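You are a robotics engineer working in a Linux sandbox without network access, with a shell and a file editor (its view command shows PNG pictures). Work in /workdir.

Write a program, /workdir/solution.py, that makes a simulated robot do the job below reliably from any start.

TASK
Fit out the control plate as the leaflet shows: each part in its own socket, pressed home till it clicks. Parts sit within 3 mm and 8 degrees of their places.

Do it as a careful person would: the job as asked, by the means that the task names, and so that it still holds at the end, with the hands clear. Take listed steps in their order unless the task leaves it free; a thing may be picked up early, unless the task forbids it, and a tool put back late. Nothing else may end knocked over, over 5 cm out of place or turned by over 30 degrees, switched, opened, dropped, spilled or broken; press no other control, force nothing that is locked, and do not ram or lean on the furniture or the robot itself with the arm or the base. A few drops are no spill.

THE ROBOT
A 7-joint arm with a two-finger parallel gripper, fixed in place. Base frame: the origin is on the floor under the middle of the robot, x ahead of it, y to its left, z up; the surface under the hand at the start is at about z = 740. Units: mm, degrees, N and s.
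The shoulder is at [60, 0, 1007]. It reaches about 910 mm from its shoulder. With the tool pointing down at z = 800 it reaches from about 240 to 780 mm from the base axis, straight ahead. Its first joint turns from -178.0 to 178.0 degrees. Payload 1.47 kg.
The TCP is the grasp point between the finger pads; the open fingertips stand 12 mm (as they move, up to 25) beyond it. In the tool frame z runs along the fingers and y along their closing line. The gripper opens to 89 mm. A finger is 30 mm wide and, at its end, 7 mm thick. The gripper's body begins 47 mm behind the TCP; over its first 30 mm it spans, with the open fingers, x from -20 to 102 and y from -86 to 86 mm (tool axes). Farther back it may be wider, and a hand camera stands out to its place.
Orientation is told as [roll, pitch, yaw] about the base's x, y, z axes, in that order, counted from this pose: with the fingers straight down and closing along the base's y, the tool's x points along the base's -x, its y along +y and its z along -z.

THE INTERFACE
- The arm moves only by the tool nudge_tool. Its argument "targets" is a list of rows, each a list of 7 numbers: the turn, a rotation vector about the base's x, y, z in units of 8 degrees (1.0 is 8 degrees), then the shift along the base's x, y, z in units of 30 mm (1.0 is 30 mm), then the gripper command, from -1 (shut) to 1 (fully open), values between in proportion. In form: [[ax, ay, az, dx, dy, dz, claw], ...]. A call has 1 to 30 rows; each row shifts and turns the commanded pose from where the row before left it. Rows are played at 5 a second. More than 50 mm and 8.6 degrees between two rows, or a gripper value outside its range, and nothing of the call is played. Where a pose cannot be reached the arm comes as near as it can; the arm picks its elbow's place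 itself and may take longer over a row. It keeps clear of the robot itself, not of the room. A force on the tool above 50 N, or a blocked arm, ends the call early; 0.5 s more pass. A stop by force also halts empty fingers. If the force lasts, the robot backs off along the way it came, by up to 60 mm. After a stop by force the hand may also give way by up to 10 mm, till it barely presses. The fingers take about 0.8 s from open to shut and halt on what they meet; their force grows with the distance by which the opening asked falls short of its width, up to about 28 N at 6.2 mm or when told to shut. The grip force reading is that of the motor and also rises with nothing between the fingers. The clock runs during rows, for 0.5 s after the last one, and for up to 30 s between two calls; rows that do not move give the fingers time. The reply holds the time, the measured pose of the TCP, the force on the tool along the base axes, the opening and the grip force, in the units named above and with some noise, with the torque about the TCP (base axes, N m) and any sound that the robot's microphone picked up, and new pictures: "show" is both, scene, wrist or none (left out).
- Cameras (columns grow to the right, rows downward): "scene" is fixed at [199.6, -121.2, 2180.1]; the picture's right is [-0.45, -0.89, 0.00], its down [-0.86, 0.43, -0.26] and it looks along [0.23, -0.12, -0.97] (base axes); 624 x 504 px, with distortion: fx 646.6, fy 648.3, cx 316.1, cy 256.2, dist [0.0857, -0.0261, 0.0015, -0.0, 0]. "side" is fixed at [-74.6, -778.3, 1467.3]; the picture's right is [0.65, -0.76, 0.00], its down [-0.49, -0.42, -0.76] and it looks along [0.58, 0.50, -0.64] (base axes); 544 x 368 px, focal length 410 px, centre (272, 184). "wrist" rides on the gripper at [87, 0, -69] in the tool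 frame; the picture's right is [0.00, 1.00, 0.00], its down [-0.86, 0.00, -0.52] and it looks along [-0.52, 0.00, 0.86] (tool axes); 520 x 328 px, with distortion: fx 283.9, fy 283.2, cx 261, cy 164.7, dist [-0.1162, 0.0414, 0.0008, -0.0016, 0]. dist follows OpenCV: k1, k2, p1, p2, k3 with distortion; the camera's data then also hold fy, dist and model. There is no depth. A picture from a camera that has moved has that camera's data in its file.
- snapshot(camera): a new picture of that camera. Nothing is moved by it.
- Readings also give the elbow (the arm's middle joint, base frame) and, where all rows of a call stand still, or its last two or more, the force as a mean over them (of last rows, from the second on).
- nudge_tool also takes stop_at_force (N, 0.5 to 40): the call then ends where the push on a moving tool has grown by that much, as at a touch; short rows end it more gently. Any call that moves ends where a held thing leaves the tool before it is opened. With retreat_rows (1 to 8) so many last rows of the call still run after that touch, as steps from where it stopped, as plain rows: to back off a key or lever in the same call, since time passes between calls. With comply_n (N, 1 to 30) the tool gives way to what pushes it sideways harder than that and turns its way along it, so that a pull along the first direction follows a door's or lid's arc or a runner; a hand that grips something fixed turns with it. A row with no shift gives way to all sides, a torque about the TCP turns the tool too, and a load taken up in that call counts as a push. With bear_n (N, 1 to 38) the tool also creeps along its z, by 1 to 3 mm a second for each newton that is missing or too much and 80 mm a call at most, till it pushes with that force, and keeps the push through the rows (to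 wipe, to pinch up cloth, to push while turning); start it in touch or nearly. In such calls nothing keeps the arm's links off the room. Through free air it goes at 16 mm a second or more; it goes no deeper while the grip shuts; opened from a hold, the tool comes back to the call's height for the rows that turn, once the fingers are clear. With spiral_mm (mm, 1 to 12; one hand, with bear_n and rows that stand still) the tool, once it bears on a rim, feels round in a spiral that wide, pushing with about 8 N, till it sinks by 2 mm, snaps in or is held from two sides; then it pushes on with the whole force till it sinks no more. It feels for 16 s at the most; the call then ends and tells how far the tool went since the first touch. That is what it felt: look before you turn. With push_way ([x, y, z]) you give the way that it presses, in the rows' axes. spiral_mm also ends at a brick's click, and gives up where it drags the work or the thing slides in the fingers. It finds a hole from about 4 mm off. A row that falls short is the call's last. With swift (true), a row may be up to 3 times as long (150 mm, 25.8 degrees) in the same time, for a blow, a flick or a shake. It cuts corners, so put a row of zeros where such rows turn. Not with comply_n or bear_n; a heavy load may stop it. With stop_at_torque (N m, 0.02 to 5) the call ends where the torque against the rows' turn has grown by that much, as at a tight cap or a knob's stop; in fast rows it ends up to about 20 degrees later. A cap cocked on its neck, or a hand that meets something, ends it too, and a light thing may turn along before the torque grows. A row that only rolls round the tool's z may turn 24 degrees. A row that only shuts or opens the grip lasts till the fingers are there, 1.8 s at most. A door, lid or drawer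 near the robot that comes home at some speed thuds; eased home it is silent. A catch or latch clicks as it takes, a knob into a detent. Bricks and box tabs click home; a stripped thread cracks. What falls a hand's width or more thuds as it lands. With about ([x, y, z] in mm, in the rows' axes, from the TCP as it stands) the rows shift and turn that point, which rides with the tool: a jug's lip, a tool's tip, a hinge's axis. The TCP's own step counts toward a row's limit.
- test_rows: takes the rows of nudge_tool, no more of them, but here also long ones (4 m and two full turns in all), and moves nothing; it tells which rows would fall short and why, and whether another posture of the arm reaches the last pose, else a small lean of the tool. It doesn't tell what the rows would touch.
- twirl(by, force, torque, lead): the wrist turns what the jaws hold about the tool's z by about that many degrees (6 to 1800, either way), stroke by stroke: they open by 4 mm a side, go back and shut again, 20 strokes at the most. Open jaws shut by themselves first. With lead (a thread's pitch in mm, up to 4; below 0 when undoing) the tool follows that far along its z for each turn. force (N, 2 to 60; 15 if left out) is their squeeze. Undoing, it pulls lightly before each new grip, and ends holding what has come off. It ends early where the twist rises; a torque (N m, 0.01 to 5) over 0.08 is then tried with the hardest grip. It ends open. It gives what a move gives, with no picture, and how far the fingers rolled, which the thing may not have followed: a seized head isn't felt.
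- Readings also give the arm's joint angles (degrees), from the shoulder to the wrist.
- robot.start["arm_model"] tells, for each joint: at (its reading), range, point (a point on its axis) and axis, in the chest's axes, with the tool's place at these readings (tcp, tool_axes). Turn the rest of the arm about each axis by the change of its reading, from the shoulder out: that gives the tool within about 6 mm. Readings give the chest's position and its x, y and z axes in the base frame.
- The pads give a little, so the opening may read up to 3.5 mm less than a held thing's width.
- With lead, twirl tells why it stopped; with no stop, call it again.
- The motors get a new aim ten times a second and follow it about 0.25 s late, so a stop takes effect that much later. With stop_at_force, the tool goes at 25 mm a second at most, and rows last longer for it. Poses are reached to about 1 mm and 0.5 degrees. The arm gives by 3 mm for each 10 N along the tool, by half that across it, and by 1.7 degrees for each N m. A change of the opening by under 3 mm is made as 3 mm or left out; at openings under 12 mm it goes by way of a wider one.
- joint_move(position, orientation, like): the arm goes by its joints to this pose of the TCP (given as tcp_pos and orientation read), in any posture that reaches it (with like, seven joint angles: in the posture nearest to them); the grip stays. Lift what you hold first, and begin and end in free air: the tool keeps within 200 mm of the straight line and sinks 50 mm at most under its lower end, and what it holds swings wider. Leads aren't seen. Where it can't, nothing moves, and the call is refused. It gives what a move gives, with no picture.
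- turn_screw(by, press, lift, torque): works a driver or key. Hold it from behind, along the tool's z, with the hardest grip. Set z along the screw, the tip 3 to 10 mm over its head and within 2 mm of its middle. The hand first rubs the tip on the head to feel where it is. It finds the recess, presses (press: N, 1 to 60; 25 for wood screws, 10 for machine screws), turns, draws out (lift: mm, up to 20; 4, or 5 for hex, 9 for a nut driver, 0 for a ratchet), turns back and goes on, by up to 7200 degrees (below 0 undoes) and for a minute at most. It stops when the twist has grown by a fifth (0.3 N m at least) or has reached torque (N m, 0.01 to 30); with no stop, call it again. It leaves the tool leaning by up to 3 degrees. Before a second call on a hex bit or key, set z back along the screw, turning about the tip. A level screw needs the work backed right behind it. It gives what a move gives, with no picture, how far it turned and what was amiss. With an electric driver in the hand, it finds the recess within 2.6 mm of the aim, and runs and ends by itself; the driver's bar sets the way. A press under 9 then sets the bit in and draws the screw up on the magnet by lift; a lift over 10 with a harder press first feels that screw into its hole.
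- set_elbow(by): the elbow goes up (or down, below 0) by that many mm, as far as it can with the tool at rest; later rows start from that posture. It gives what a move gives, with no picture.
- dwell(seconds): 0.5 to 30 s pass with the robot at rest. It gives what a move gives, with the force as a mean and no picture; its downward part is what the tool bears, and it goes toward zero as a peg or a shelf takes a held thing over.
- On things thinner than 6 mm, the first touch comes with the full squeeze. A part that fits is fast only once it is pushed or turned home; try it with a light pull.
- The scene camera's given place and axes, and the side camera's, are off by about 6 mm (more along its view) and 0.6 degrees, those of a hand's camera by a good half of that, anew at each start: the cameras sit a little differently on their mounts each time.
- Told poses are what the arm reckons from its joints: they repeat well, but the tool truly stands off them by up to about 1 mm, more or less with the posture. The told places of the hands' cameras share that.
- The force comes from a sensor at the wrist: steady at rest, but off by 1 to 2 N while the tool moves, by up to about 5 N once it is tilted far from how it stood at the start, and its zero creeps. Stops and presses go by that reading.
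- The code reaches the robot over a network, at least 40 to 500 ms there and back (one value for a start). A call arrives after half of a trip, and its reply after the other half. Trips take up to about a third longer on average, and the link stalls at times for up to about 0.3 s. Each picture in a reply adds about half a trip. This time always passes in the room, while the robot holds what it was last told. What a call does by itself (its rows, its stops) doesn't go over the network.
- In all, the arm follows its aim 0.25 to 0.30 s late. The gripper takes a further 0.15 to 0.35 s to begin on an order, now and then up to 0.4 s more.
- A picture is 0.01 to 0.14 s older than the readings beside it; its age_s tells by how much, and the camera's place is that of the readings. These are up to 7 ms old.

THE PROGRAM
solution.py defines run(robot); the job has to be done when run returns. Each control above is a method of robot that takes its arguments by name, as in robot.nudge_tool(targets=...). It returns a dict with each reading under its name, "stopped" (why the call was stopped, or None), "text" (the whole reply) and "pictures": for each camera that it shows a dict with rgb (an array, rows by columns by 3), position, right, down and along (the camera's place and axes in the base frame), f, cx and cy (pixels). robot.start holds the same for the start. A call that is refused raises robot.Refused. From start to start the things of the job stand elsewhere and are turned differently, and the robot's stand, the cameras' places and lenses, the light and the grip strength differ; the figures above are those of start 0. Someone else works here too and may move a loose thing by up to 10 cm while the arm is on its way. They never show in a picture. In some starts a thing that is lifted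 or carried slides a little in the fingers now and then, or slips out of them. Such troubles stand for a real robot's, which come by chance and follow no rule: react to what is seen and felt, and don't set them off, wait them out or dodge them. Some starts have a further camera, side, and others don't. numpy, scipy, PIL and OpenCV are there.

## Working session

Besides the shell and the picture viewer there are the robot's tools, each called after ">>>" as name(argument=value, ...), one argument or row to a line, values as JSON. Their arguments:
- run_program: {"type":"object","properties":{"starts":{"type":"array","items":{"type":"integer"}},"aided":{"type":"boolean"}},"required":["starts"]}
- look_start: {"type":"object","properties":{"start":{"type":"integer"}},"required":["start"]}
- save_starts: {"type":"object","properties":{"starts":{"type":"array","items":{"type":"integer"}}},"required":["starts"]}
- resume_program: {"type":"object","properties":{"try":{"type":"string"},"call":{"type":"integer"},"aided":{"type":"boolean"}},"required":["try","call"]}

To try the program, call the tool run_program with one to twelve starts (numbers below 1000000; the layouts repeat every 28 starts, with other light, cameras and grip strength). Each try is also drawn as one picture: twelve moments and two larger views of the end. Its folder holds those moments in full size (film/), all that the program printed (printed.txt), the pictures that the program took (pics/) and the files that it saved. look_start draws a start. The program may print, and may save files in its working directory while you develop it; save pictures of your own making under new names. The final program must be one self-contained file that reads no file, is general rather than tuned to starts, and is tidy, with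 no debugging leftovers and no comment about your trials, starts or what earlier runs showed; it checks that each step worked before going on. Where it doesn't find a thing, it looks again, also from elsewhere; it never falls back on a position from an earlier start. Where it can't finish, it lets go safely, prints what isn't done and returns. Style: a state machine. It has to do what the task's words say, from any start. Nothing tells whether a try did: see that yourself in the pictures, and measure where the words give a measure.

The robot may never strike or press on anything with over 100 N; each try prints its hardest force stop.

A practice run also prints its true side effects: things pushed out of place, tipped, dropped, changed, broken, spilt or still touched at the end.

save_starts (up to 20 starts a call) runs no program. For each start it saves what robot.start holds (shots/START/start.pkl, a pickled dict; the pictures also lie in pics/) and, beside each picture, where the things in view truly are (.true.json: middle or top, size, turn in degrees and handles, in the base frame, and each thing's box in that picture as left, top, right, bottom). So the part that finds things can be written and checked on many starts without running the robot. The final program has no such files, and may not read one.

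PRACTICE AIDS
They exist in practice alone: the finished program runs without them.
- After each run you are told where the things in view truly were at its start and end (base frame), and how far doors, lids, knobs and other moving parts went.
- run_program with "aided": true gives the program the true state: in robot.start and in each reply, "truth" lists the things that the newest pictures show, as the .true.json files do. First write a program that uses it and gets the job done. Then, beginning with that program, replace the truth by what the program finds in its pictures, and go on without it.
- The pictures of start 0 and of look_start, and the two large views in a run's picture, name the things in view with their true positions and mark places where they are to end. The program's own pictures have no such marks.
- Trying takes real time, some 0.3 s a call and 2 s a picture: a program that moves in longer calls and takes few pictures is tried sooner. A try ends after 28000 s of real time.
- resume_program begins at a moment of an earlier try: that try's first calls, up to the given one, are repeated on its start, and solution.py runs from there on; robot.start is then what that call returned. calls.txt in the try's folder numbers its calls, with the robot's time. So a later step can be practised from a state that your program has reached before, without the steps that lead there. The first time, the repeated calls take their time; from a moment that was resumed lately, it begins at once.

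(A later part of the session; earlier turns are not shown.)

```bash
cd /workdir && cat src/a_geom.py src/b_arm.py src/c_hand.py
```

```text
import enum
import functools
import itertools
from dataclasses import dataclass, field

import cv2
import numpy as np
from scipy.optimize import linear_sum_assignment
from scipy.spatial import ConvexHull
from scipy.spatial.transform import Rotation

import pickle, time  #dbg
np.set_printoptions(precision=2, suppress=True, linewidth=200)  #dbg
def log(*a): open('log.txt', 'a').write(' '.join(' '.join(str(np.round(v, 2) if isinstance(v, (float, np.floating)) else v).split()) if k else str(v) for k, v in enumerate(a)) + '\n')  #dbg
def print(*a): log('**', *a); a[0].endswith(': fitted') or __import__('builtins').print(*a)  #dbg

# ------------------------------------------------------------------ poses

X, Y, Z = np.eye(3)
TOOL_DOWN = np.diag([-1.0, 1.0, -1.0])
NOMINAL_BENCH = 740.0


def unit(v):
    v = np.asarray(v, float)
    return v / np.maximum(np.linalg.norm(v, axis=-1, keepdims=True), 1e-12)


def wrap(angle, period=360.0):
    return (angle + period / 2) % period - period / 2


def turn(axis, degrees):
    """The rotation matrix about a unit axis."""
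    return cv2.Rodrigues(np.asarray(axis, float) * np.radians(degrees))[0]


def turn_vector(rotation):
    """A rotation matrix as a rotation vector in degrees."""
    return np.degrees(Rotation.from_matrix(rotation).as_rotvec())


def pose(position=(0, 0, 0), rotation=None):
    t = np.eye(4)
    t[:3, 3] = position
    if rotation is not None:
        t[:3, :3] = rotation
    return t


def flat_pose(x, y, z, yaw):
    return pose((x, y, z), turn(Z, yaw))


def inverse(t):
    return pose(-t[:3, :3].T @ t[:3, 3], t[:3, :3].T)


def apply(t, points):
    return np.asarray(points, float) @ t[:3, :3].T + t[:3, 3]


def shifted(t, by):
    return pose(t[:3, 3] + by, t[:3, :3])


def heading(v):
    return np.degrees(np.arctan2(v[1], v[0]))


def direction(degrees):
    return np.array([np.cos(np.radians(degrees)), np.sin(np.radians(degrees)), 0.0])


def angle_between(a, b):
    return np.degrees(np.arccos(np.clip(unit(a) @ unit(b), -1, 1)))


def twist(v):
    """The pose for a small motion: a shift in mm, then a rotation vector in radians."""
    return pose(v[:3], cv2.Rodrigues(np.asarray(v[3:6], float))[0])


def gap(a, b):
    """How far two poses are apart, in mm and in degrees."""
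    return np.linalg.norm(a[:3, 3] - b[:3, 3]), np.linalg.norm(turn_vector(a[:3, :3] @ b[:3, :3].T))


def hand_pose(position, facing, lean=0.0):
    """The tool pointing down with its camera side towards the heading `facing`;
    a positive lean lifts the camera side."""
    x = direction(facing)
    rotation = np.column_stack([x, np.cross(-Z, x), -Z])
    return pose(position, rotation @ turn(Y, lean))
# ------------------------------------------------------------------ the arm

LONGEST_HOP = np.array([60, 35, 35, 40, 45, 35, 360])


class Kinematics:
    """Forward and inverse kinematics from the arm model that the robot tells."""

    def __init__(self, start):
        model = start["arm_model"]
        self.limits = np.array(model["range"], float)
        points = np.array(model["point"], float) + start["chest position"]
        axes = unit(model["axis"])
        tool = pose(np.array(model["tcp"]) + start["chest position"], np.array(model["tool_axes"]).T)
        tool[:3, :3] = Rotation.from_matrix(tool[:3, :3]).as_matrix()
        for j, at in enumerate(model["at"]):
            back = pose(points[j]) @ pose(rotation=turn(axes[j], -at)) @ pose(-points[j])
            points[j + 1:] = apply(back, points[j + 1:])
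            axes[j + 1:] = axes[j + 1:] @ back[:3, :3].T
            tool = back @ tool
        self.points, self.axes, self.tool = points, axes, tool
        self.shoulder = points[0]

    def forward(self, joints):
        """The tool's pose, and a point on each joint's axis with that axis."""
        rotation, shift = np.eye(3), np.zeros(3)
        points, axes = np.empty((7, 3)), np.empty((7, 3))
        for j in range(7):
            points[j] = rotation @ self.points[j] + shift
            axes[j] = rotation @ self.axes[j]
            rotation = rotation @ turn(self.axes[j], joints[j])
            shift = points[j] - rotation @ self.points[j]
        return pose(shift, rotation) @ self.tool, points, axes

    def solve(self, target, margin=4.0):
        """Joint angles for a pose with the elbow up, or None where it is out of reach."""
        ax, ay, az = target[:3, :3].T
        wrist = target[:3, 3] - self.shoulder - az * (self.tool[2, 3] - self.points[5, 2])
        offset = self.points[5, 0] - self.points[6, 0]
        upper, fore = self.points[3] - self.points[1], self.points[5] - self.points[3]
        a, b = np.hypot(upper[0], upper[2]), np.hypot(fore[0], fore[2])

        def posture(q7):
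            c, s = np.cos(q7)[:, None], np.sin(q7)[:, None]
            sixth = -(c * ay + s * ax)
            centre = wrist - offset * (c * ax - s * ay)
            span = np.linalg.norm(centre, axis=1)
            rise = np.arctan2(np.hypot(centre[:, 0], centre[:, 1]), centre[:, 2])
            lift = np.arccos(np.clip((a * a + span ** 2 - b * b) / (2 * a * span), -1, 1))
            drop = np.arccos(np.clip((b * b + span ** 2 - a * a) / (2 * b * span), -1, 1))
            q1 = np.arctan2(centre[:, 1], centre[:, 0])
            q2 = rise - lift - np.arctan2(upper[0], upper[2])
            pitch = rise + drop - np.arctan2(fore[0], fore[2])
            along = np.column_stack([np.sin(pitch) * np.cos(q1), np.sin(pitch) * np.sin(q1), np.cos(pitch)])
            return (along * sixth).sum(1), span, q1, q2, pitch, sixth, along

        grid = np.radians(np.arange(-180.0, 181.0, 3.0))
        miss = posture(grid)[0]
        k = np.flatnonzero(miss[:-1] * miss[1:] <= 0)
        q7 = grid[k] + (grid[k + 1] - grid[k]) * miss[k] / (miss[k] - miss[k + 1] + 1e-12)
        _, span, q1, q2, pitch, sixth, along = posture(q7)
        side = np.column_stack([-np.sin(q1), np.cos(q1), 0 * q1])
        q5 = np.arctan2((np.cross(side, sixth) * along).sum(1), (side * sixth).sum(1))
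        q6 = np.arctan2((np.cross(along, az) * sixth).sum(1), along @ az)
        joints = np.degrees(np.column_stack([q1, q2, 0 * q1, pitch - q2, q5, q6, q7]))
        good = ((joints > self.limits[:, 0] + margin) & (joints < self.limits[:, 1] - margin)).all(1)
        good &= (span < a + b - margin) & (np.abs(joints[:, 4]) < 100)
        if not good.any():
            return None
        return joints[good][np.argmin(np.abs(joints[good, 4]))]


class Arm:
    """The robot's moves and its newest readings."""

    def __init__(self, robot):
        self.robot, self.kinematics = robot, Kinematics(robot.start)
        self.claw, self.clicks = 1.0, 0
        self.read(robot.start)

    def read(self, reply):
        rotation = Rotation.from_euler("xyz", reply["orientation"], degrees=True).as_matrix()
        self.tool = pose(reply["tcp_pos"], rotation @ TOOL_DOWN)
        self.joints, self.opening = np.array(reply["joint angles"], float), reply["opening"]
        self.force, self.stopped = np.array(reply["ft_force"], float), reply.get("stopped")
        self.pictures = reply.get("pictures") or {}
        self.clicks += any(sound in str(reply.get("heard")) for sound in ("snap", "click"))
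        self.reply = reply; self.calls = getattr(self, "calls", -1) + 1  #dbg
        open("trace.txt", "a").write(f"{self.calls} {reply['time_s']} {self.tool[:3, 3]} q{self.joints} F{self.force} T{np.array(reply['wrist_torque'])} o{self.opening} {reply.get('heard') or ''} {(self.stopped or '')[:50]}\n")  #dbg
        if reply.get("heard") or self.stopped and "as was asked" not in self.stopped: log("   ~", reply["time_s"], reply.get("heard"), (self.stopped or "")[:60], self.tool[:3, 3])  #dbg

    def rows(self, goal, step=40.0, start=None):
        """The rows that lead straight to a pose."""
        start = self.tool if start is None else start
        spin, shift = turn_vector(goal[:3, :3] @ start[:3, :3].T), goal[:3, 3] - start[:3, 3]
        count = int(max(1, np.ceil(np.linalg.norm(shift) / step), np.ceil(np.linalg.norm(spin) / 6)))
        return [[*(spin / count / 8), *(shift / count / 30), self.claw]] * count

    def still(self, count):
        return [[0, 0, 0, 0, 0, 0, self.claw]] * count

    def play(self, rows, **options):
        """Plays rows; tells whether they ran to their end."""
        for k in range(0, len(rows), 30):
            self.read(self.robot.nudge_tool(targets=np.array(rows[k:k + 30], float).tolist(), **options))
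            if self.stopped:
                return False
        return True

    def move(self, goal, step=40.0, **options):
        return self.play(self.rows(goal, step) + self.still(1), **options)

    def rise(self, height, step=12.0):
        return self.move(shifted(self.tool, Z * height), step)

    def feel(self, goal, step, force):
        """Moves till the force has grown by so much; tells whether that happened on the way."""
        return not self.play(self.rows(goal, step), stop_at_force=force)

    def ease(self):
        """Takes a downward push back."""
        self.play(self.still(2))
        for _ in range(3):
            if self.force[2] > 4:
                self.rise(0.3 * self.force[2], 3)

    def settle(self, goal, within=0.35):
        """Works the joints' friction out of a pose."""
        for _ in range(4):
            shift, spin = gap(self.tool, goal)
            if shift < within and spin < 0.4:
                return
            self.play(self.rows(goal) + self.still(2))

    def aim_fingers(self, opening):
        """Sets the opening that the next rows ask for."""
        self.claw = float(np.clip(2 * opening / FULL_OPENING - 1, -1, 1))

    def grip(self, opening):
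        self.aim_fingers(opening)
        self.play(self.still(3))

    def swing(self, joints):
        """Goes to a posture with all joints in step, by hops too short to stray; tells whether it got there."""
        hops = int((np.abs(joints - self.joints) / LONGEST_HOP).max()) + 1
        return all(self.hop(q) for q in np.linspace(self.joints, joints, hops + 1)[1:])

    def hop(self, joints):
        goal = self.kinematics.forward(joints)[0]
        angles = Rotation.from_matrix(goal[:3, :3] @ TOOL_DOWN).as_euler("xyz", degrees=True)
        try:
            self.read(self.robot.joint_move(position=goal[:3, 3].tolist(), orientation=angles.tolist(),
                                            like=joints.tolist()))
        except self.robot.Refused:
            log("   hop by rows", self.joints, joints)  #dbg
            self.move(goal, 20)
        if np.abs(joints - self.joints).max() > 8 and not self.stopped: log("   HOP OFF", joints, self.joints)  #dbg
        return not self.stopped and gap(self.tool, goal)[0] < 10
# ------------------------------------------------------------------ the hand's shape and clearance

FULL_OPENING = 88.8
FINGER_HALF_WIDTH = 15.0
CAMERA_PLACE = np.array([87.0, 0.0, -69.0])
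CAMERA_TILT = 31.15
FAR = 30.0
BODY_MARGIN = 4.0


def tip_reach(opening):
    """How far the fingertips stand beyond the TCP; they swing on links of 55 mm."""
    return np.sqrt(55.0 ** 2 - (opening / 2 - 8.93) ** 2) - 30.04


def shell(low, high, step):
    """Points on the surface of a box."""
    axes = [np.linspace(a, b, max(2, int(np.ceil((b - a) / step)) + 1)) for a, b in zip(low, high)]
    grid = np.stack(np.meshgrid(*axes), -1).reshape(-1, 3)
    return grid[(np.isclose(grid, low) | np.isclose(grid, high)).any(1)]


def hand_body():
    housing = shell((-1, -50, -150), (1, 50, -47), 14)
    housing = np.vstack([housing, housing * (0.5, 1, 1)])
    housing[:, 0] *= np.interp(housing[:, 2], (-150, -47), (37, 21))
    camera = shell((-14, -14, -25), (14, 14, 1), 10) @ turn(Y, -CAMERA_TILT).T + CAMERA_PLACE
    bracket = np.linspace((33, 0, -118), (78, 0, -88), 5)
    ring = np.array([40 * direction(a) - z * Z for a in range(0, 360, 30) for z in (165, 195, 225, 255, 285)])
    socket = shell((-10, 38, -175), (10, 53, -155), 20)
    return np.vstack([housing, camera, bracket, ring, socket, shell((-58, -18, -120), (-33, 18, -81), 12)])


HAND_BODY = hand_body()
LINK_BALL = 62 * unit(shell((-1, -1, -1), (1, 1, 1), 0.7))


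@functools.cache
def finger_points(opening):
    tip, y = tip_reach(opening), opening / 2
    knuckle = np.array([0, y + 14, tip - 45])
    elbow = np.array([0, 58 + 0.33 * opening, -40 - 0.33 * opening])
    one = np.vstack([shell((-15, y, tip - 45), (15, y + 7, tip), 5),
                     shell((-7, y + 7, tip - 45), (7, y + 14, tip - 11), 7),
                     *[np.linspace(knuckle, elbow, 5) + (x, 4, 3) for x in (-14, 14)]])
    return np.vstack([one, one * (1, -1, 1)])


class Obstacles:
    """Boxes, each given as (pose, half sizes), that stand on the bench."""

    def __init__(self, boxes, bench):
        self.bench = bench
        self.poses, self.halves = (np.array(v) for v in zip(*boxes))
        reach = (np.abs(self.poses[:, :3, :3]) @ self.halves[:, :, None])[..., 0] + FAR
        self.low, self.high = self.poses[:, :3, 3] - reach, self.poses[:, :3, 3] + reach

    def distance(self, points):
        """How near the points come to a box, up to FAR."""
        near = np.flatnonzero((self.low < points.max(0)).all(1) & (self.high > points.min(0)).all(1))
        i, k = np.nonzero(((points[:, None] > self.low[near]) & (points[:, None] < self.high[near])).all(2))
        poses = self.poses[near[k]]
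        over = np.abs(np.einsum("pi,pij->pj", points[i] - poses[:, :3, 3], poses[:, :3, :3])) - self.halves[near[k]]
        return (np.linalg.norm(np.maximum(over, 0), axis=1) + np.minimum(over.max(1), 0)).min(initial=FAR)

    def beside(self, points):
        """For each point, how far it is from the nearest box."""
        over = np.abs((points[None] - self.poses[:, None, :3, 3]) @ self.poses[:, :3, :3]) - self.halves[:, None]
        return np.linalg.norm(np.maximum(over, 0), axis=2).min(0)

    def clearance(self, points):
        return min(self.distance(points), points[:, 2].min() - self.bench)

    def around_hand(self, tool, opening):
        """The room that the fingers have, or the hand's body with its margin if that is less."""
        return min(self.distance(apply(tool, finger_points(round(opening)))),
                   self.clearance(apply(tool, HAND_BODY)) - BODY_MARGIN)

    def around_arm(self, joint_points):
        wrist, elbow = joint_points[5], joint_points[3]
        balls = np.linspace(wrist, (wrist + elbow) / 2, 4)
        return self.clearance((balls[:, None] + LINK_BALL).reshape(-1, 3)) - BODY_MARGIN
```

```bash
cd /workdir && cat src/g_parts.py && cat src/z_main.py
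```

```text
@dataclass(eq=False)
class Thing:
    """`alike` is the turn about its upright axis after which it looks the same, `axis` the axis
    it is round about, `lies` how it is usually put out, `at` its pose as last seen, and `known`
    whether that was from close by. The card alone does not stand by itself."""

    name: str
    model: Model
    alike: int = 360
    axis: np.ndarray = None
    lies: np.ndarray = field(default_factory=lambda: np.eye(3))
    at: np.ndarray = None
    known: bool = False
    stands: bool = True
    fitted: bool = False

    def box(self):
        """The room that a holder takes."""
        return self.model.boxes(self.at)[0]

    def rests(self):
        """All the ways in which it can come to lie."""
        if self.axis is X:
            return [np.eye(3)]
        sides = [turn(Y, -90)] + [turn(Y, 90), turn(X, 90), turn(X, -90)] * (self.axis is None)
        return [np.eye(3), *sides, turn(X, 180)]


@dataclass(eq=False, kw_only=True)
class Part(Thing):
    """`seat` is its fitted pose on the plate, `body` the box that the pads may hold, `tips` the
    fingertips' height on it for fitting, and `depth` how far above its seat it meets the socket."""

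    seat: np.ndarray
    body: np.ndarray
    tips: float
    depth: float
    dropped: bool = False
    setbacks: int = 0

    def box(self):
        """The room that it takes; a dome counts only up to its rim."""
        if self.axis is Z:
            return self.at @ pose(self.body.mean(1)), np.ptp(self.body, axis=1) / 2
        return self.model.box(self.at)

    def closings(self, at):
        """The directions, in its frame, along which the fingers can close on it as it lies."""
        up = at[2, :3]
        if self.axis is None:
            ways = [X, Y, Z]
        elif abs(self.axis @ up) > 0.9:
            ways = [turn(self.axis, a) @ Y for a in range(0, 180, 15)]
        else:
            ways = [unit(np.cross(self.axis, up)), self.axis]
        return [way for way in ways if abs(way @ up) < 0.55]

    def across_round(self, closing):
        return self.axis is not None and abs(self.axis @ closing) < 0.5

    def width(self, closing):
        size = np.append(np.ptp(self.body, axis=1)[:2], self.model.high[2])
        return size[1] if self.across_round(closing) else np.abs(closing) @ size

    def face(self, closing):
        """Points midway between the two places where pads that close this way can bear."""
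        grid = np.stack(np.meshgrid(*[np.linspace(a, b, 9)[1:-1] for a, b in self.body]), -1).reshape(-1, 3)
        middle = self.body.mean(1)
        if self.across_round(closing):
            return middle + np.outer(np.unique((grid - middle) @ self.axis), self.axis)
        return grid[np.abs((grid - middle) @ closing) < 1e-6] + closing * (closing @ (self.model.high[2] / 2 * Z - middle))


def leaflet_parts():
    """The parts in the order in which the leaflet fits them."""
    def part(name, model, place, size, heights, tips, depth, **more):
        body = np.array([span(0, size[0]), span(0, size[1]), heights], float)
        return Part(name, model, seat=pose(place), body=body, tips=tips, depth=depth, **more)

    parts = [part("control box", box_model(), (-58, 46, 13), (56, 52), (10, 54), 28, 8.5),
             part("flame card", card_model(), (-1, 46, 13.7), (12, 28), (37, 49.6), 36, 7.5, stands=False)]
    parts += [part(f"{paint} relay", relay_model(paint), (x, 46, 16.6), (22, 28), (8, 40), 20, 7, lies=turn(Y, -90))
              for paint, x in RELAY_BASES.items()]
    parts += [part(f"{paint} plug", plug_model(paint, length), (x, -50, 12.5), (length, 16), (8, 28), 13, 8,
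                   lies=turn(X, 90)) for paint, (x, length) in HEADERS.items()]
    parts += [part(f"fuse {k + 1}", fuse_model(), (39, y, 22.2), (51, 14), (0, 14), 4, 6.5, axis=X, alike=180)
              for k, y in enumerate(FUSE_ROWS)]
    parts += [part("fuse cover", cover_model(), (39, -48, 14), (66, 53.8), (0, 26.3), 10, 22.5, alike=180)]
    parts += [part(f"{paint} lens", lens_model(paint), (94, y, 17.6), (22, 22), (0, 15), 5, 7.2, axis=Z, alike=30)
              for paint, y in LAMPS.items()]
    return parts + [part("timer knob", knob_model(), (125, -47, 20), (23.4, 23.4), (0, 17), 5, 9, axis=Z)]


PLATE = plate_model()
# ------------------------------------------------------------------ the job

class State(enum.Enum):
    SURVEY = enum.auto()
    CALIBRATE = enum.auto()
    CHOOSE = enum.auto()
    FIND = enum.auto()
    SEARCH = enum.auto()
    PLAN = enum.auto()
    APPROACH = enum.auto()
    GRASP = enum.auto()
    CARRY = enum.auto()
    SET_DOWN = enum.auto()
    INSERT = enum.auto()
    CHECK = enum.auto()
    PRESS = enum.auto()
    LOST = enum.auto()
    INSPECT = enum.auto()
    DONE = enum.auto()


MOST_SETBACKS = 10
HOVER = 50.0


class Job:
    """The state machine. Each state is the method of its name, and returns the next state."""

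    def __init__(self, robot):
        self.arm = Arm(robot)
        self.room = Room(self.arm.kinematics)
        self.mount, self.bench_colour, self.calibrated = np.eye(4), None, False
        self.chart, self.overviews, self.surveys, self.inspections = None, [], 0, 0
        self.part, self.move, self.hand, self.seat = None, None, None, None
        self.searches, self.misses, self.presses, self.clicks = 0, 0, 0, 0

    def run(self):
        state = State.SURVEY
        try:
            while state is not State.DONE:
                log(int(self.arm.reply["time_s"]), state.name, self.part.name if self.part else "")  #dbg
                state = getattr(self, state.name.lower())()
        finally:
            self.finish()

    # -------------------------------------------------------------- looking and travelling

    def view(self, tag="", show="wrist"):
        arm = self.arm
        arm.play(arm.still(2), show=show)
        view = View(arm.pictures["wrist"], arm.tool, self.mount, self.bench_colour)
        view.screens = [(fingers_model(arm.opening), arm.tool)]
        self.bench_colour = view.bench if self.bench_colour is None else self.bench_colour
        self.dump(tag)  #dbg
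        return view
    def dump(self, tag):  #dbg
        for camera, p in self.arm.pictures.items():  #dbg
            self.shots = getattr(self, "shots", 0) + 1  #dbg
            state = [(t.name, t.at, t.known, t.fitted, getattr(t, "dropped", 0)) for t in self.room.holders + self.room.parts]  #dbg
            name = f"v{self.shots:03d}_{tag}_{self.part.name if self.part else camera}.pkl".replace(" ", "-")  #dbg
            pickle.dump(dict(p, tool=self.arm.tool if camera == "wrist" else None, opening=self.arm.opening, tag=tag, truth=self.arm.reply.get("truth"), mount=self.mount, plate=self.room.plate, state=state, colour=self.bench_colour, hand=self.hand, part=self.part and self.part.name, fixtures=self.room.fixtures, spots=self.room.spots, q=self.arm.joints), open(name, "wb"))  #dbg

    def sight(self, tag=""):
        """A new view in which the plate and the other things are masked."""
        others = [thing.box() for thing in self.room.known(self.part) if thing.known and not thing.fitted]
        return Sight(self.view(tag), self.room.fixed_boxes() + others)

    def holding(self):
        return self.hand is not None and abs(self.arm.opening - self.move.width) < 4

    def travel(self, goal):
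        """Goes round and over things to a pose; tells whether it got there with what it holds."""
        arm, load, carried = self.arm, np.zeros((0, 3)), None
        if self.hand is not None:
            carried = self.part
            load = apply(inverse(self.hand), shell(carried.model.low, carried.model.high, 9))
        elif arm.opening < 80 and arm.tool[2, 3] > self.room.bench + 100:
            arm.grip(FULL_OPENING)
        if gap(arm.tool, goal)[0] > 12 or gap(arm.tool, goal)[1] > 12:
            route = self.room.route(arm.joints, goal, arm.opening, self.room.obstacles(carried), load)
            if route is None: log("   NO ROUTE")  #dbg
            if route is None or (route[0] > 1 and not arm.rise(route[0], 25)) or not all(map(arm.swing, route[1])):
                return False
        return arm.move(goal, 25) and (carried is None or self.holding())

    def look_at(self, target, distance, facing=None, leans=(10, 25, 40, 55)):
        facing = heading(target - self.arm.kinematics.shoulder) if facing is None else facing
        tool = self.room.viewpoint(target, distance, facing, leans)
        return tool is not None and self.travel(tool)

    def setback(self, state, why):
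        """Goes on with a state after something went amiss, unless this part has had too many tries."""
        print(f"{self.part.name}: {why}")
        self.part.setbacks += 1
        if self.part.setbacks < MOST_SETBACKS:
            return state
        self.let_go()
        return State.CHOOSE

    def let_go(self):
        """Leaves a held part on the bench, as gently as can be."""
        arm, room = self.arm, self.room
        if self.holding():
            planner = Planner(room, self.part)
            move = planner.way_down(self.hand, self.move.width)
            if move:
                self.travel(shifted(move.goal @ self.hand, Z * 8))
            arm.feel(shifted(arm.tool, Z * (room.bench + 15 - arm.tool[2, 3])), 3, 4)
            self.part.at, self.part.dropped = arm.tool @ inverse(self.hand), True
            arm.grip(arm.opening + 12)
            arm.rise(HOVER)
        self.hand = None

    # -------------------------------------------------------------- taking stock

    def survey(self):
        """Looks the bench over from high above, and finds the plate and the parts."""
        arm, room = self.arm, self.room
        self.surveys += 1
        if arm.tool[2, 3] < room.bench + 250 and room.plate is not None:
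            self.travel(hand_pose((400, 0, room.bench + 340), 0, 20))
        self.overviews, offset = [], 11 * (self.surveys % 3 - 1)
        for k, (azimuth, reach, lean) in enumerate(((-66, 580, 33), (-22, 580, 33), (22, 580, 33), (66, 580, 33),
                                                    (30, 390, 20), (-30, 390, 20))):
            place = arm.kinematics.shoulder * (1, 1, 0) + reach * direction(azimuth + offset) + (room.bench + 360) * Z
            arm.swing(arm.kinematics.solve(hand_pose(place, azimuth + offset, lean)))
            self.overviews.append(self.view("survey", "both" if k in (0, 3) else "wrist"))
            if "scene" in arm.pictures:
                self.overviews.append(View(arm.pictures["scene"]))
        self.chart = Chart([Sight(view) for view in self.overviews], room.bench)
        found = find_plate(self.chart, [view for view in self.overviews if view.tool is not None])
        log("   plate", found.pose[:3, 3], heading(found.pose[:3, 0]), found.support)  #dbg
        if found.support < 0.35:
            print("the plate is not found")
            return State.SURVEY if self.surveys < 3 else State.DONE
        if self.calibrated and np.less(gap(found.pose, room.plate), (5, 2)).all() and self.hand is None:
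            self.take_stock()
            return State.FIND if self.part.at is not None else self.setback(State.SEARCH, "not seen")
        room.plate = found.pose
        self.take_stock()
        return State.CALIBRATE

    def take_stock(self):
        room = self.room
        for view in self.overviews:
            if view.tool is not None:
                view.pose = view.told @ self.mount
            else:
                seen = fit(PLATE, room.plate, [view], (15, 15, 0.1, 0.01, 0.01, 0.7), (7, 4, 2, 1)).pose
                view.pose = room.plate @ inverse(seen) @ view.pose
        for part in room.parts:
            if part.fitted:
                part.at = room.plate @ part.seat
        loose = [thing for thing in room.holders + room.parts if not thing.fitted and (thing is not self.part or self.hand is None)]
        before = [(thing.at, thing.known) for thing in loose]
        for thing in loose:
            thing.at, thing.known = None, False
        self.chart = Chart([Sight(view) for view in self.overviews], room.bench)
        take_stock(room, self.overviews, self.chart)
        for thing, (at, known) in zip(loose, before):
            if known and thing.at is not None and gap(thing.at, at)[0] < 8:
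                thing.at, thing.known = at, True
        log("   stock", *[f"{t.name}:{getattr(t, 'score', 0):.2f}" for t in loose if t.at is not None and getattr(t, "score", 0) < 0.7], *[t.name + ":MISSING" for t in loose if t.at is None])  #dbg

    def calibrate(self):
        """Measures the plate's pose and the hand camera's place from views all round the plate."""
        room, views = self.room, []
        outward = heading(room.plate[:3, 3] - self.arm.kinematics.shoulder)
        for facing, lean in ((0, 20), (75, 15), (150, -10), (0, -10), (-75, 15), (-150, -10)):
            if self.look_at(room.plate[:3, 3], 245, outward + facing, (lean, lean + 15, lean + 30)):
                views.append(self.view("plate"))
        mount, found = fit_mount(PLATE, room.plate, views, self.mount) if len(views) > 2 else (None, None)
        if found is not None: log("   calib", len(views), small_motion(mount) * [1, 1, 1, 57.3, 57.3, 57.3], found.pose[:3, 3], heading(found.pose[:3, 0]), found.support)  #dbg
        if found is None or found.support < (0.35 if self.calibrated else 0.55):
            print("the plate could not be measured")
            return State.SURVEY if self.surveys < 6 else State.DONE
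        room.plate, room.bench = found.pose, found.pose[2, 3]
        self.mount, self.calibrated = mount, True
        self.take_stock()
        return State.CARRY if self.hand is not None else State.CHOOSE

    # -------------------------------------------------------------- fetching a part

    def choose(self):
        """Takes up the next part of the leaflet. The cover does not go over a missing fuse."""
        fuses_in = all(part.fitted for part in self.room.parts if part.axis is X)
        todo = [part for part in self.room.parts if not part.fitted and part.setbacks < MOST_SETBACKS
                and (fuses_in or part.name != "fuse cover")]
        if not todo:
            return State.INSPECT
        self.part, self.searches, self.misses, self.presses = todo[0], 0, 0, 0
        return State.FIND if self.part.at is not None else State.SURVEY

    def find(self):
        """Looks at the part from above, and from its keyed side too unless it lies as it was put out."""
        part, room = self.part, self.room
        if not self.look_at(apply(part.at, part.model.middle), 240):
            return self.setback(State.SEARCH, "cannot be looked at")
        sights = [self.sight("find")]
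        found = locate(part, sights, room, 150)
        if found.convincing and (part.dropped or not part.stands):
            key = found.pose[:3, 0] if abs(found.pose[2, 2]) > 0.7 else -found.pose[:3, 2]
            if self.look_at(apply(found.pose, part.model.middle), 200, heading(key), (-15, 0, 20, 45)):
                part.at, part.known = found.pose, False
                found = locate(part, sights + [self.sight("key")], room, 40)
        self.report(found)  #dbg
        if not found.convincing:
            return self.setback(State.SEARCH, "not where it was")
        part.at, part.known = found.pose, True
        notice_moves(room, sights[0], self.chart, part)
        return State.PLAN
    def report(self, found):  #dbg
        m = self.part.model.middle; rival = [r.merit for r in locate.results if not same_turn(self.part, r.pose, found.pose)]  #dbg
        log("   found", apply(found.pose, m) - apply(self.part.at, m), gap(found.pose, self.part.at)[1], "up", found.pose[2, :3].round(), found.support, found.colour, "rival", max(rival, default=0) - found.merit)  #dbg

    def search(self):
        """Looks round the place where the part was, and then over the whole bench."""
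        part, room = self.part, self.room
        self.searches += 1
        if part.at is None or self.searches % 2 == 0:
            return State.SURVEY
        middle = apply(part.at, part.model.middle)
        outward = heading(middle - self.arm.kinematics.shoulder)
        for facing in (60, -60):
            if self.look_at(middle, 330, outward + facing, (20, 35, 50)):
                found = locate(part, [self.sight("search")], room, 350)
                self.report(found)  #dbg
                if found.convincing:
                    part.at, part.known = found.pose, False
                    return State.FIND
        return State.SEARCH

    def plan(self):
        self.move = Planner(self.room, self.part).plan()
        if self.move is None:
            return self.setback(State.SURVEY, "no way to take it")
        lean = lambda t: round(heading([-t[2, 2], t[2, 0]])); m = self.move  #dbg
        log("   move", self.part.at[:3, 3].round(), lean(self.part.at @ m.hand), m.opening, m.width, m.release, "fit" if m.fits else (lean(m.goal @ m.hand), m.goal[:2, 3].round()))  #dbg
        return State.APPROACH

    def approach(self):
        """Goes over the part, and makes sure of its pose from there."""
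        part, room, move = self.part, self.room, self.move
        obstacles = room.obstacles(part)
        hovers = [shifted(part.at @ move.hand, Z * (HOVER + more)) for more in (0, 20, 45)]
        hover = next((tool for tool in hovers if obstacles.around_hand(tool, FULL_OPENING) > 6), hovers[0])
        if not self.travel(hover):
            return self.setback(State.FIND, "not reached")
        if self.arm.opening < 80:
            self.arm.grip(FULL_OPENING)
        sight = self.sight("approach")
        found = locate(part, [sight], room, 130)
        self.report(found)  #dbg
        if not found.convincing or not same_turn(part, found.pose, part.at) or gap(found.pose, part.at)[0] > 25:
            part.at, part.known = found.pose if found.convincing else part.at, False
            return self.setback(State.FIND, "has moved")
        turned = min((found.pose @ pose(rotation=turn(Z, spin)) for spin in range(0, 360, part.alike)),
                     key=lambda at: gap(at, part.at)[1])
        if part.alike < 90 and part.at[2, 2] > 0.9:
            turned[:3, :3] = part.at[:3, :3]
        shift, spin = gap(turned, part.at)
        part.at = turned
        moved = notice_moves(room, sight, self.chart, part)
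        return self.setback(State.PLAN, "things have shifted") if moved or shift > 5 or spin > 10 else State.GRASP

    def grasp(self):
        arm, part, move = self.arm, self.part, self.move
        tool = part.at @ move.hand
        arm.aim_fingers(move.opening)
        arm.play(arm.rows(shifted(tool, Z * 42), 8) + arm.still(3))
        if arm.feel(shifted(tool, Z * 8), 5, 7) or arm.feel(tool, 2, 6) and arm.tool[2, 3] > tool[2, 3] + 2:
            arm.rise(HOVER)
            return self.setback(State.FIND, "the fingers met something")
        arm.settle(tool, 0.6)
        arm.grip(0)
        log("   grip", arm.tool[:3, 3] - tool[:3, 3], arm.opening, arm.reply["grasp_force"], arm.force)  #dbg
        if abs(arm.opening - move.width) > 3:
            arm.grip(move.opening)
            arm.rise(HOVER)
            part.known = False
            return self.setback(State.FIND, "not gripped as meant")
        slip = apply(inverse(tool), arm.tool[:3, 3]) * (1, 0, 1)
        self.hand = move.hand @ pose(slip)
        self.lifted = arm.reply["time_s"]  #dbg
        return State.CARRY if arm.rise(14, 5) and self.holding() else State.LOST

    def goal(self):
        return self.room.plate @ self.move.goal if self.move.fits else self.move.goal

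    def carry(self):
        """Takes the part over its goal, and sees how it sits in the fingers there."""
        arm, part, room, move = self.arm, self.part, self.room, self.move
        above = Z * (part.depth + 7 if move.fits else 12)
        if not self.travel(shifted(self.goal() @ self.hand, above)):
            return self.put_back("no way to its place") if self.holding() else State.LOST
        view = self.view("held")
        if not self.holding():
            return State.LOST
        found = locate_in_hand(part, arm.tool @ inverse(self.hand), Sight(view), room)
        log("   held", small_motion(inverse(arm.tool) @ found.pose @ self.hand) * [1, 1, 1, 57.3, 57.3, 57.3], found.support, found.colour)  #dbg
        slid = sum(gap(found.pose, arm.tool @ inverse(self.hand)))
        self.hand, part.at = inverse(found.pose) @ arm.tool, found.pose
        view.screens.append((part.model, found.pose))
        if move.fits:
            view.screens += [(other.model, other.at) for other in room.parts if other.fitted]
            plate = fit(PLATE, room.plate, [view], (1.5, 1.5, 0.6, 0.1, 0.1, 0.3), (3, 1.5, 1), spacing=3)
            log("   plate", (plate.pose @ move.goal - self.goal())[:3, 3], gap(plate.pose, room.plate)[1], plate.support, plate.points)  #dbg
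            if plate.support < 0.3:
                return self.setback(State.SURVEY, "the plate is not where it was")
            self.seat = plate.pose @ move.goal
        else:
            notice_moves(room, Sight(view, room.fixed_boxes()), self.chart, part)
        entered = shifted(self.goal() @ self.hand, Z * (min(3.5, part.depth / 2) if move.fits else 0))
        if Planner(room, part).space(entered, move.release, move.width) < (-0.7 if move.fits else 1) and part.stands:
            return self.put_back("no room for the hand")
        if slid > 9:
            return self.setback(State.CARRY, "slid in the fingers")
        return State.INSERT if move.fits else State.SET_DOWN

    def put_back(self, why):
        """Makes for a place on the bench where the part can be gripped anew."""
        move = Planner(self.room, self.part).way_down(self.hand, self.move.width)
        if move is None:
            self.let_go()
            return self.setback(State.FIND, why)
        self.move = move
        return self.setback(State.CARRY, why)

    def set_down(self):
        arm, part = self.arm, self.part
        tool = self.goal() @ self.hand
        if not arm.feel(shifted(tool, Z * 3), 3, 5):
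            arm.settle(shifted(tool, Z * 3), 0.7)
            arm.feel(shifted(tool, -Z * 4), 0.7, 2.5)
        arm.ease()
        if not self.holding():
            return State.LOST
        log("   set", arm.tool[:3, 3] - tool[:3, 3], arm.force)  #dbg
        arm.grip(self.move.release)
        part.at, part.known, self.hand = self.goal(), True, None
        arm.rise(35, 8)
        return State.PLAN

    def lost(self):
        """The part has left the fingers: lets it come to rest, and takes it to be below them."""
        arm, part = self.arm, self.part
        at = arm.tool @ inverse(self.hand)
        log("   lost after", arm.reply["time_s"] - self.lifted, "height", apply(at, part.model.hull)[:, 2].min() - self.room.bench, "from", (at - part.at)[:2, 3], "on plate", apply(inverse(self.room.plate), at[:3, 3]))  #dbg
        rest = max(part.rests(), key=lambda rest: rest[2] @ at[2, :3])
        level = turn(Z, np.degrees(Rotation.from_matrix(at[:3, :3] @ rest.T).as_rotvec()[2])) @ rest
        part.at = self.room.resting(part.model, apply(at, part.model.middle)[:2], level)
        part.known, part.dropped, self.hand = True, True, None
        arm.grip(self.move.width + 8)
        arm.rise(HOVER)
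        return self.setback(State.FIND, "slipped out of the fingers")

    # -------------------------------------------------------------- fitting it

    def insert(self):
        """Pushes the held part into its socket. Where it stays on the rim, the next go feels
        round for the socket, and the one after that has a keyed part turned round."""
        arm, part = self.arm, self.part
        tool, self.clicks = self.seat @ self.hand, arm.clicks
        ready = shifted(tool, Z * (part.depth + 2.5))
        arm.move(ready, 4)
        arm.settle(ready, 0.3)
        if not self.holding():
            return State.LOST
        log("   ready", arm.tool[:3, 3] - ready[:3, 3])  #dbg
        if self.misses % 2:
            arm.play(arm.still(10), bear_n=20, spiral_mm=2.5, push_way=[0, 0, -1])
            log("   spiral", arm.tool[:3, 3] - tool[:3, 3], arm.force, arm.stopped)  #dbg
        elif not (part.depth > 12 and arm.feel(shifted(tool, Z * 5), 2.5, 6)):
            arm.feel(shifted(arm.tool, -Z * (arm.tool[2, 3] - tool[2, 3] + 9)), 1.2, 20)
        height = arm.tool[2, 3] - tool[2, 3]
        log("   pushed", arm.tool[:3, 3] - tool[:3, 3], arm.force, arm.clicks - self.clicks)  #dbg
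        if arm.clicks == self.clicks and height < part.depth - 2 and self.holding():
            arm.ease()
            arm.feel(shifted(arm.tool, -Z * 13), 1.2, 27)
            log("   again", arm.tool[:3, 3] - tool[:3, 3], arm.force, arm.clicks - self.clicks)  #dbg
        arm.ease()
        if arm.clicks == self.clicks and height >= part.depth - 2 and self.holding():
            self.misses += 1
            arm.rise(9, 3)
            if self.misses % 2 == 0 and part.lies[2, 2] < 0.5:
                self.hand = pose(rotation=turn(Z, 180)) @ self.hand
            return self.setback(State.CARRY, "stayed on the rim of its socket")
        arm.grip(self.move.release)
        part.at, part.known, self.hand = self.seat, True, None
        arm.rise(HOVER, 8)
        return State.CHECK

    def check(self):
        """Sees whether the part that was let go of is home."""
        arm, part, room = self.arm, self.part, self.room
        arm.grip(FULL_OPENING)
        view = self.view("check")
        view.screens += [(other.model, other.at) for other in room.parts if other.fitted]
        guesses = [shifted(self.seat, Z * height) for height in (0, part.depth / 2, part.depth)]
        found = max((refine(part, at, [Sight(view)], (0.4, 0.4, 3, 1.5, 1.5, 1.5), around=[(PLATE, room.plate)],
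                            widths=(3, 1.5, 1)) for at in guesses), key=lambda found: found.merit)
        height, clicked = found.pose[2, 3] - self.seat[2, 3], arm.clicks > self.clicks
        log("   seen", (found.pose - self.seat)[:3, 3], gap(found.pose, self.seat)[1], found.support, found.colour, clicked)  #dbg
        if (clicked and (height < 2.5 or self.presses)) or (self.presses > 1 and found.convincing and height < 1.2):
            part.at, part.fitted = self.seat, True
            print(f"{part.name}: fitted")
            return State.CHOOSE
        if self.presses < 3 and (clicked or found.convincing):
            return State.PRESS
        part.dropped, self.presses = True, 0
        return self.setback(State.FIND, "did not go home")

    def press(self):
        """Presses the part home with the tips of the shut fingers."""
        arm, part = self.arm, self.part
        self.presses += 1
        back = arm.tool
        tool = hand_pose(self.seat[:3, 3] + Z * (part.model.high[2] + tip_reach(0)), heading(back[:3, 0]))
        arm.grip(0)
        arm.move(shifted(tool, Z * (part.depth + 5)), 10)
        arm.feel(shifted(tool, -Z * 16), 1.2, 18 + 6 * self.presses)
        log("   pressed", arm.tool[:3, 3] - tool[:3, 3], arm.force, arm.clicks - self.clicks)  #dbg
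        arm.rise(12, 4)
        arm.move(back, 12)
        return State.CHECK

    # -------------------------------------------------------------- the end

    def inspect(self):
        """Looks the plate over for a part that has come out again."""
        room, self.part = self.room, None
        self.inspections += 1
        sights = [Sight(self.view("inspect")) for x in (-60, 60) if self.look_at(apply(room.plate, (x, 0, 30)), 240)]
        for part in room.parts:
            if part.fitted and sights:
                colour = max(sight.score(part.model, [part.at])[0] for sight in sights)
                log("   inspect", part.name, colour)  #dbg
        return State.DONE

    def finish(self):
        """Lets go, takes the hand clear and tells how things stand."""
        if self.room.plate is not None:
            self.let_go()
            if not self.travel(hand_pose((380, 0, self.room.bench + 260), 0)):
                self.arm.rise(80)
        left = [part.name for part in self.room.parts if not part.fitted]
        print("not done: " + ", ".join(left) if left else "all parts are fitted")


def run(robot):
    Job(robot).run()
```

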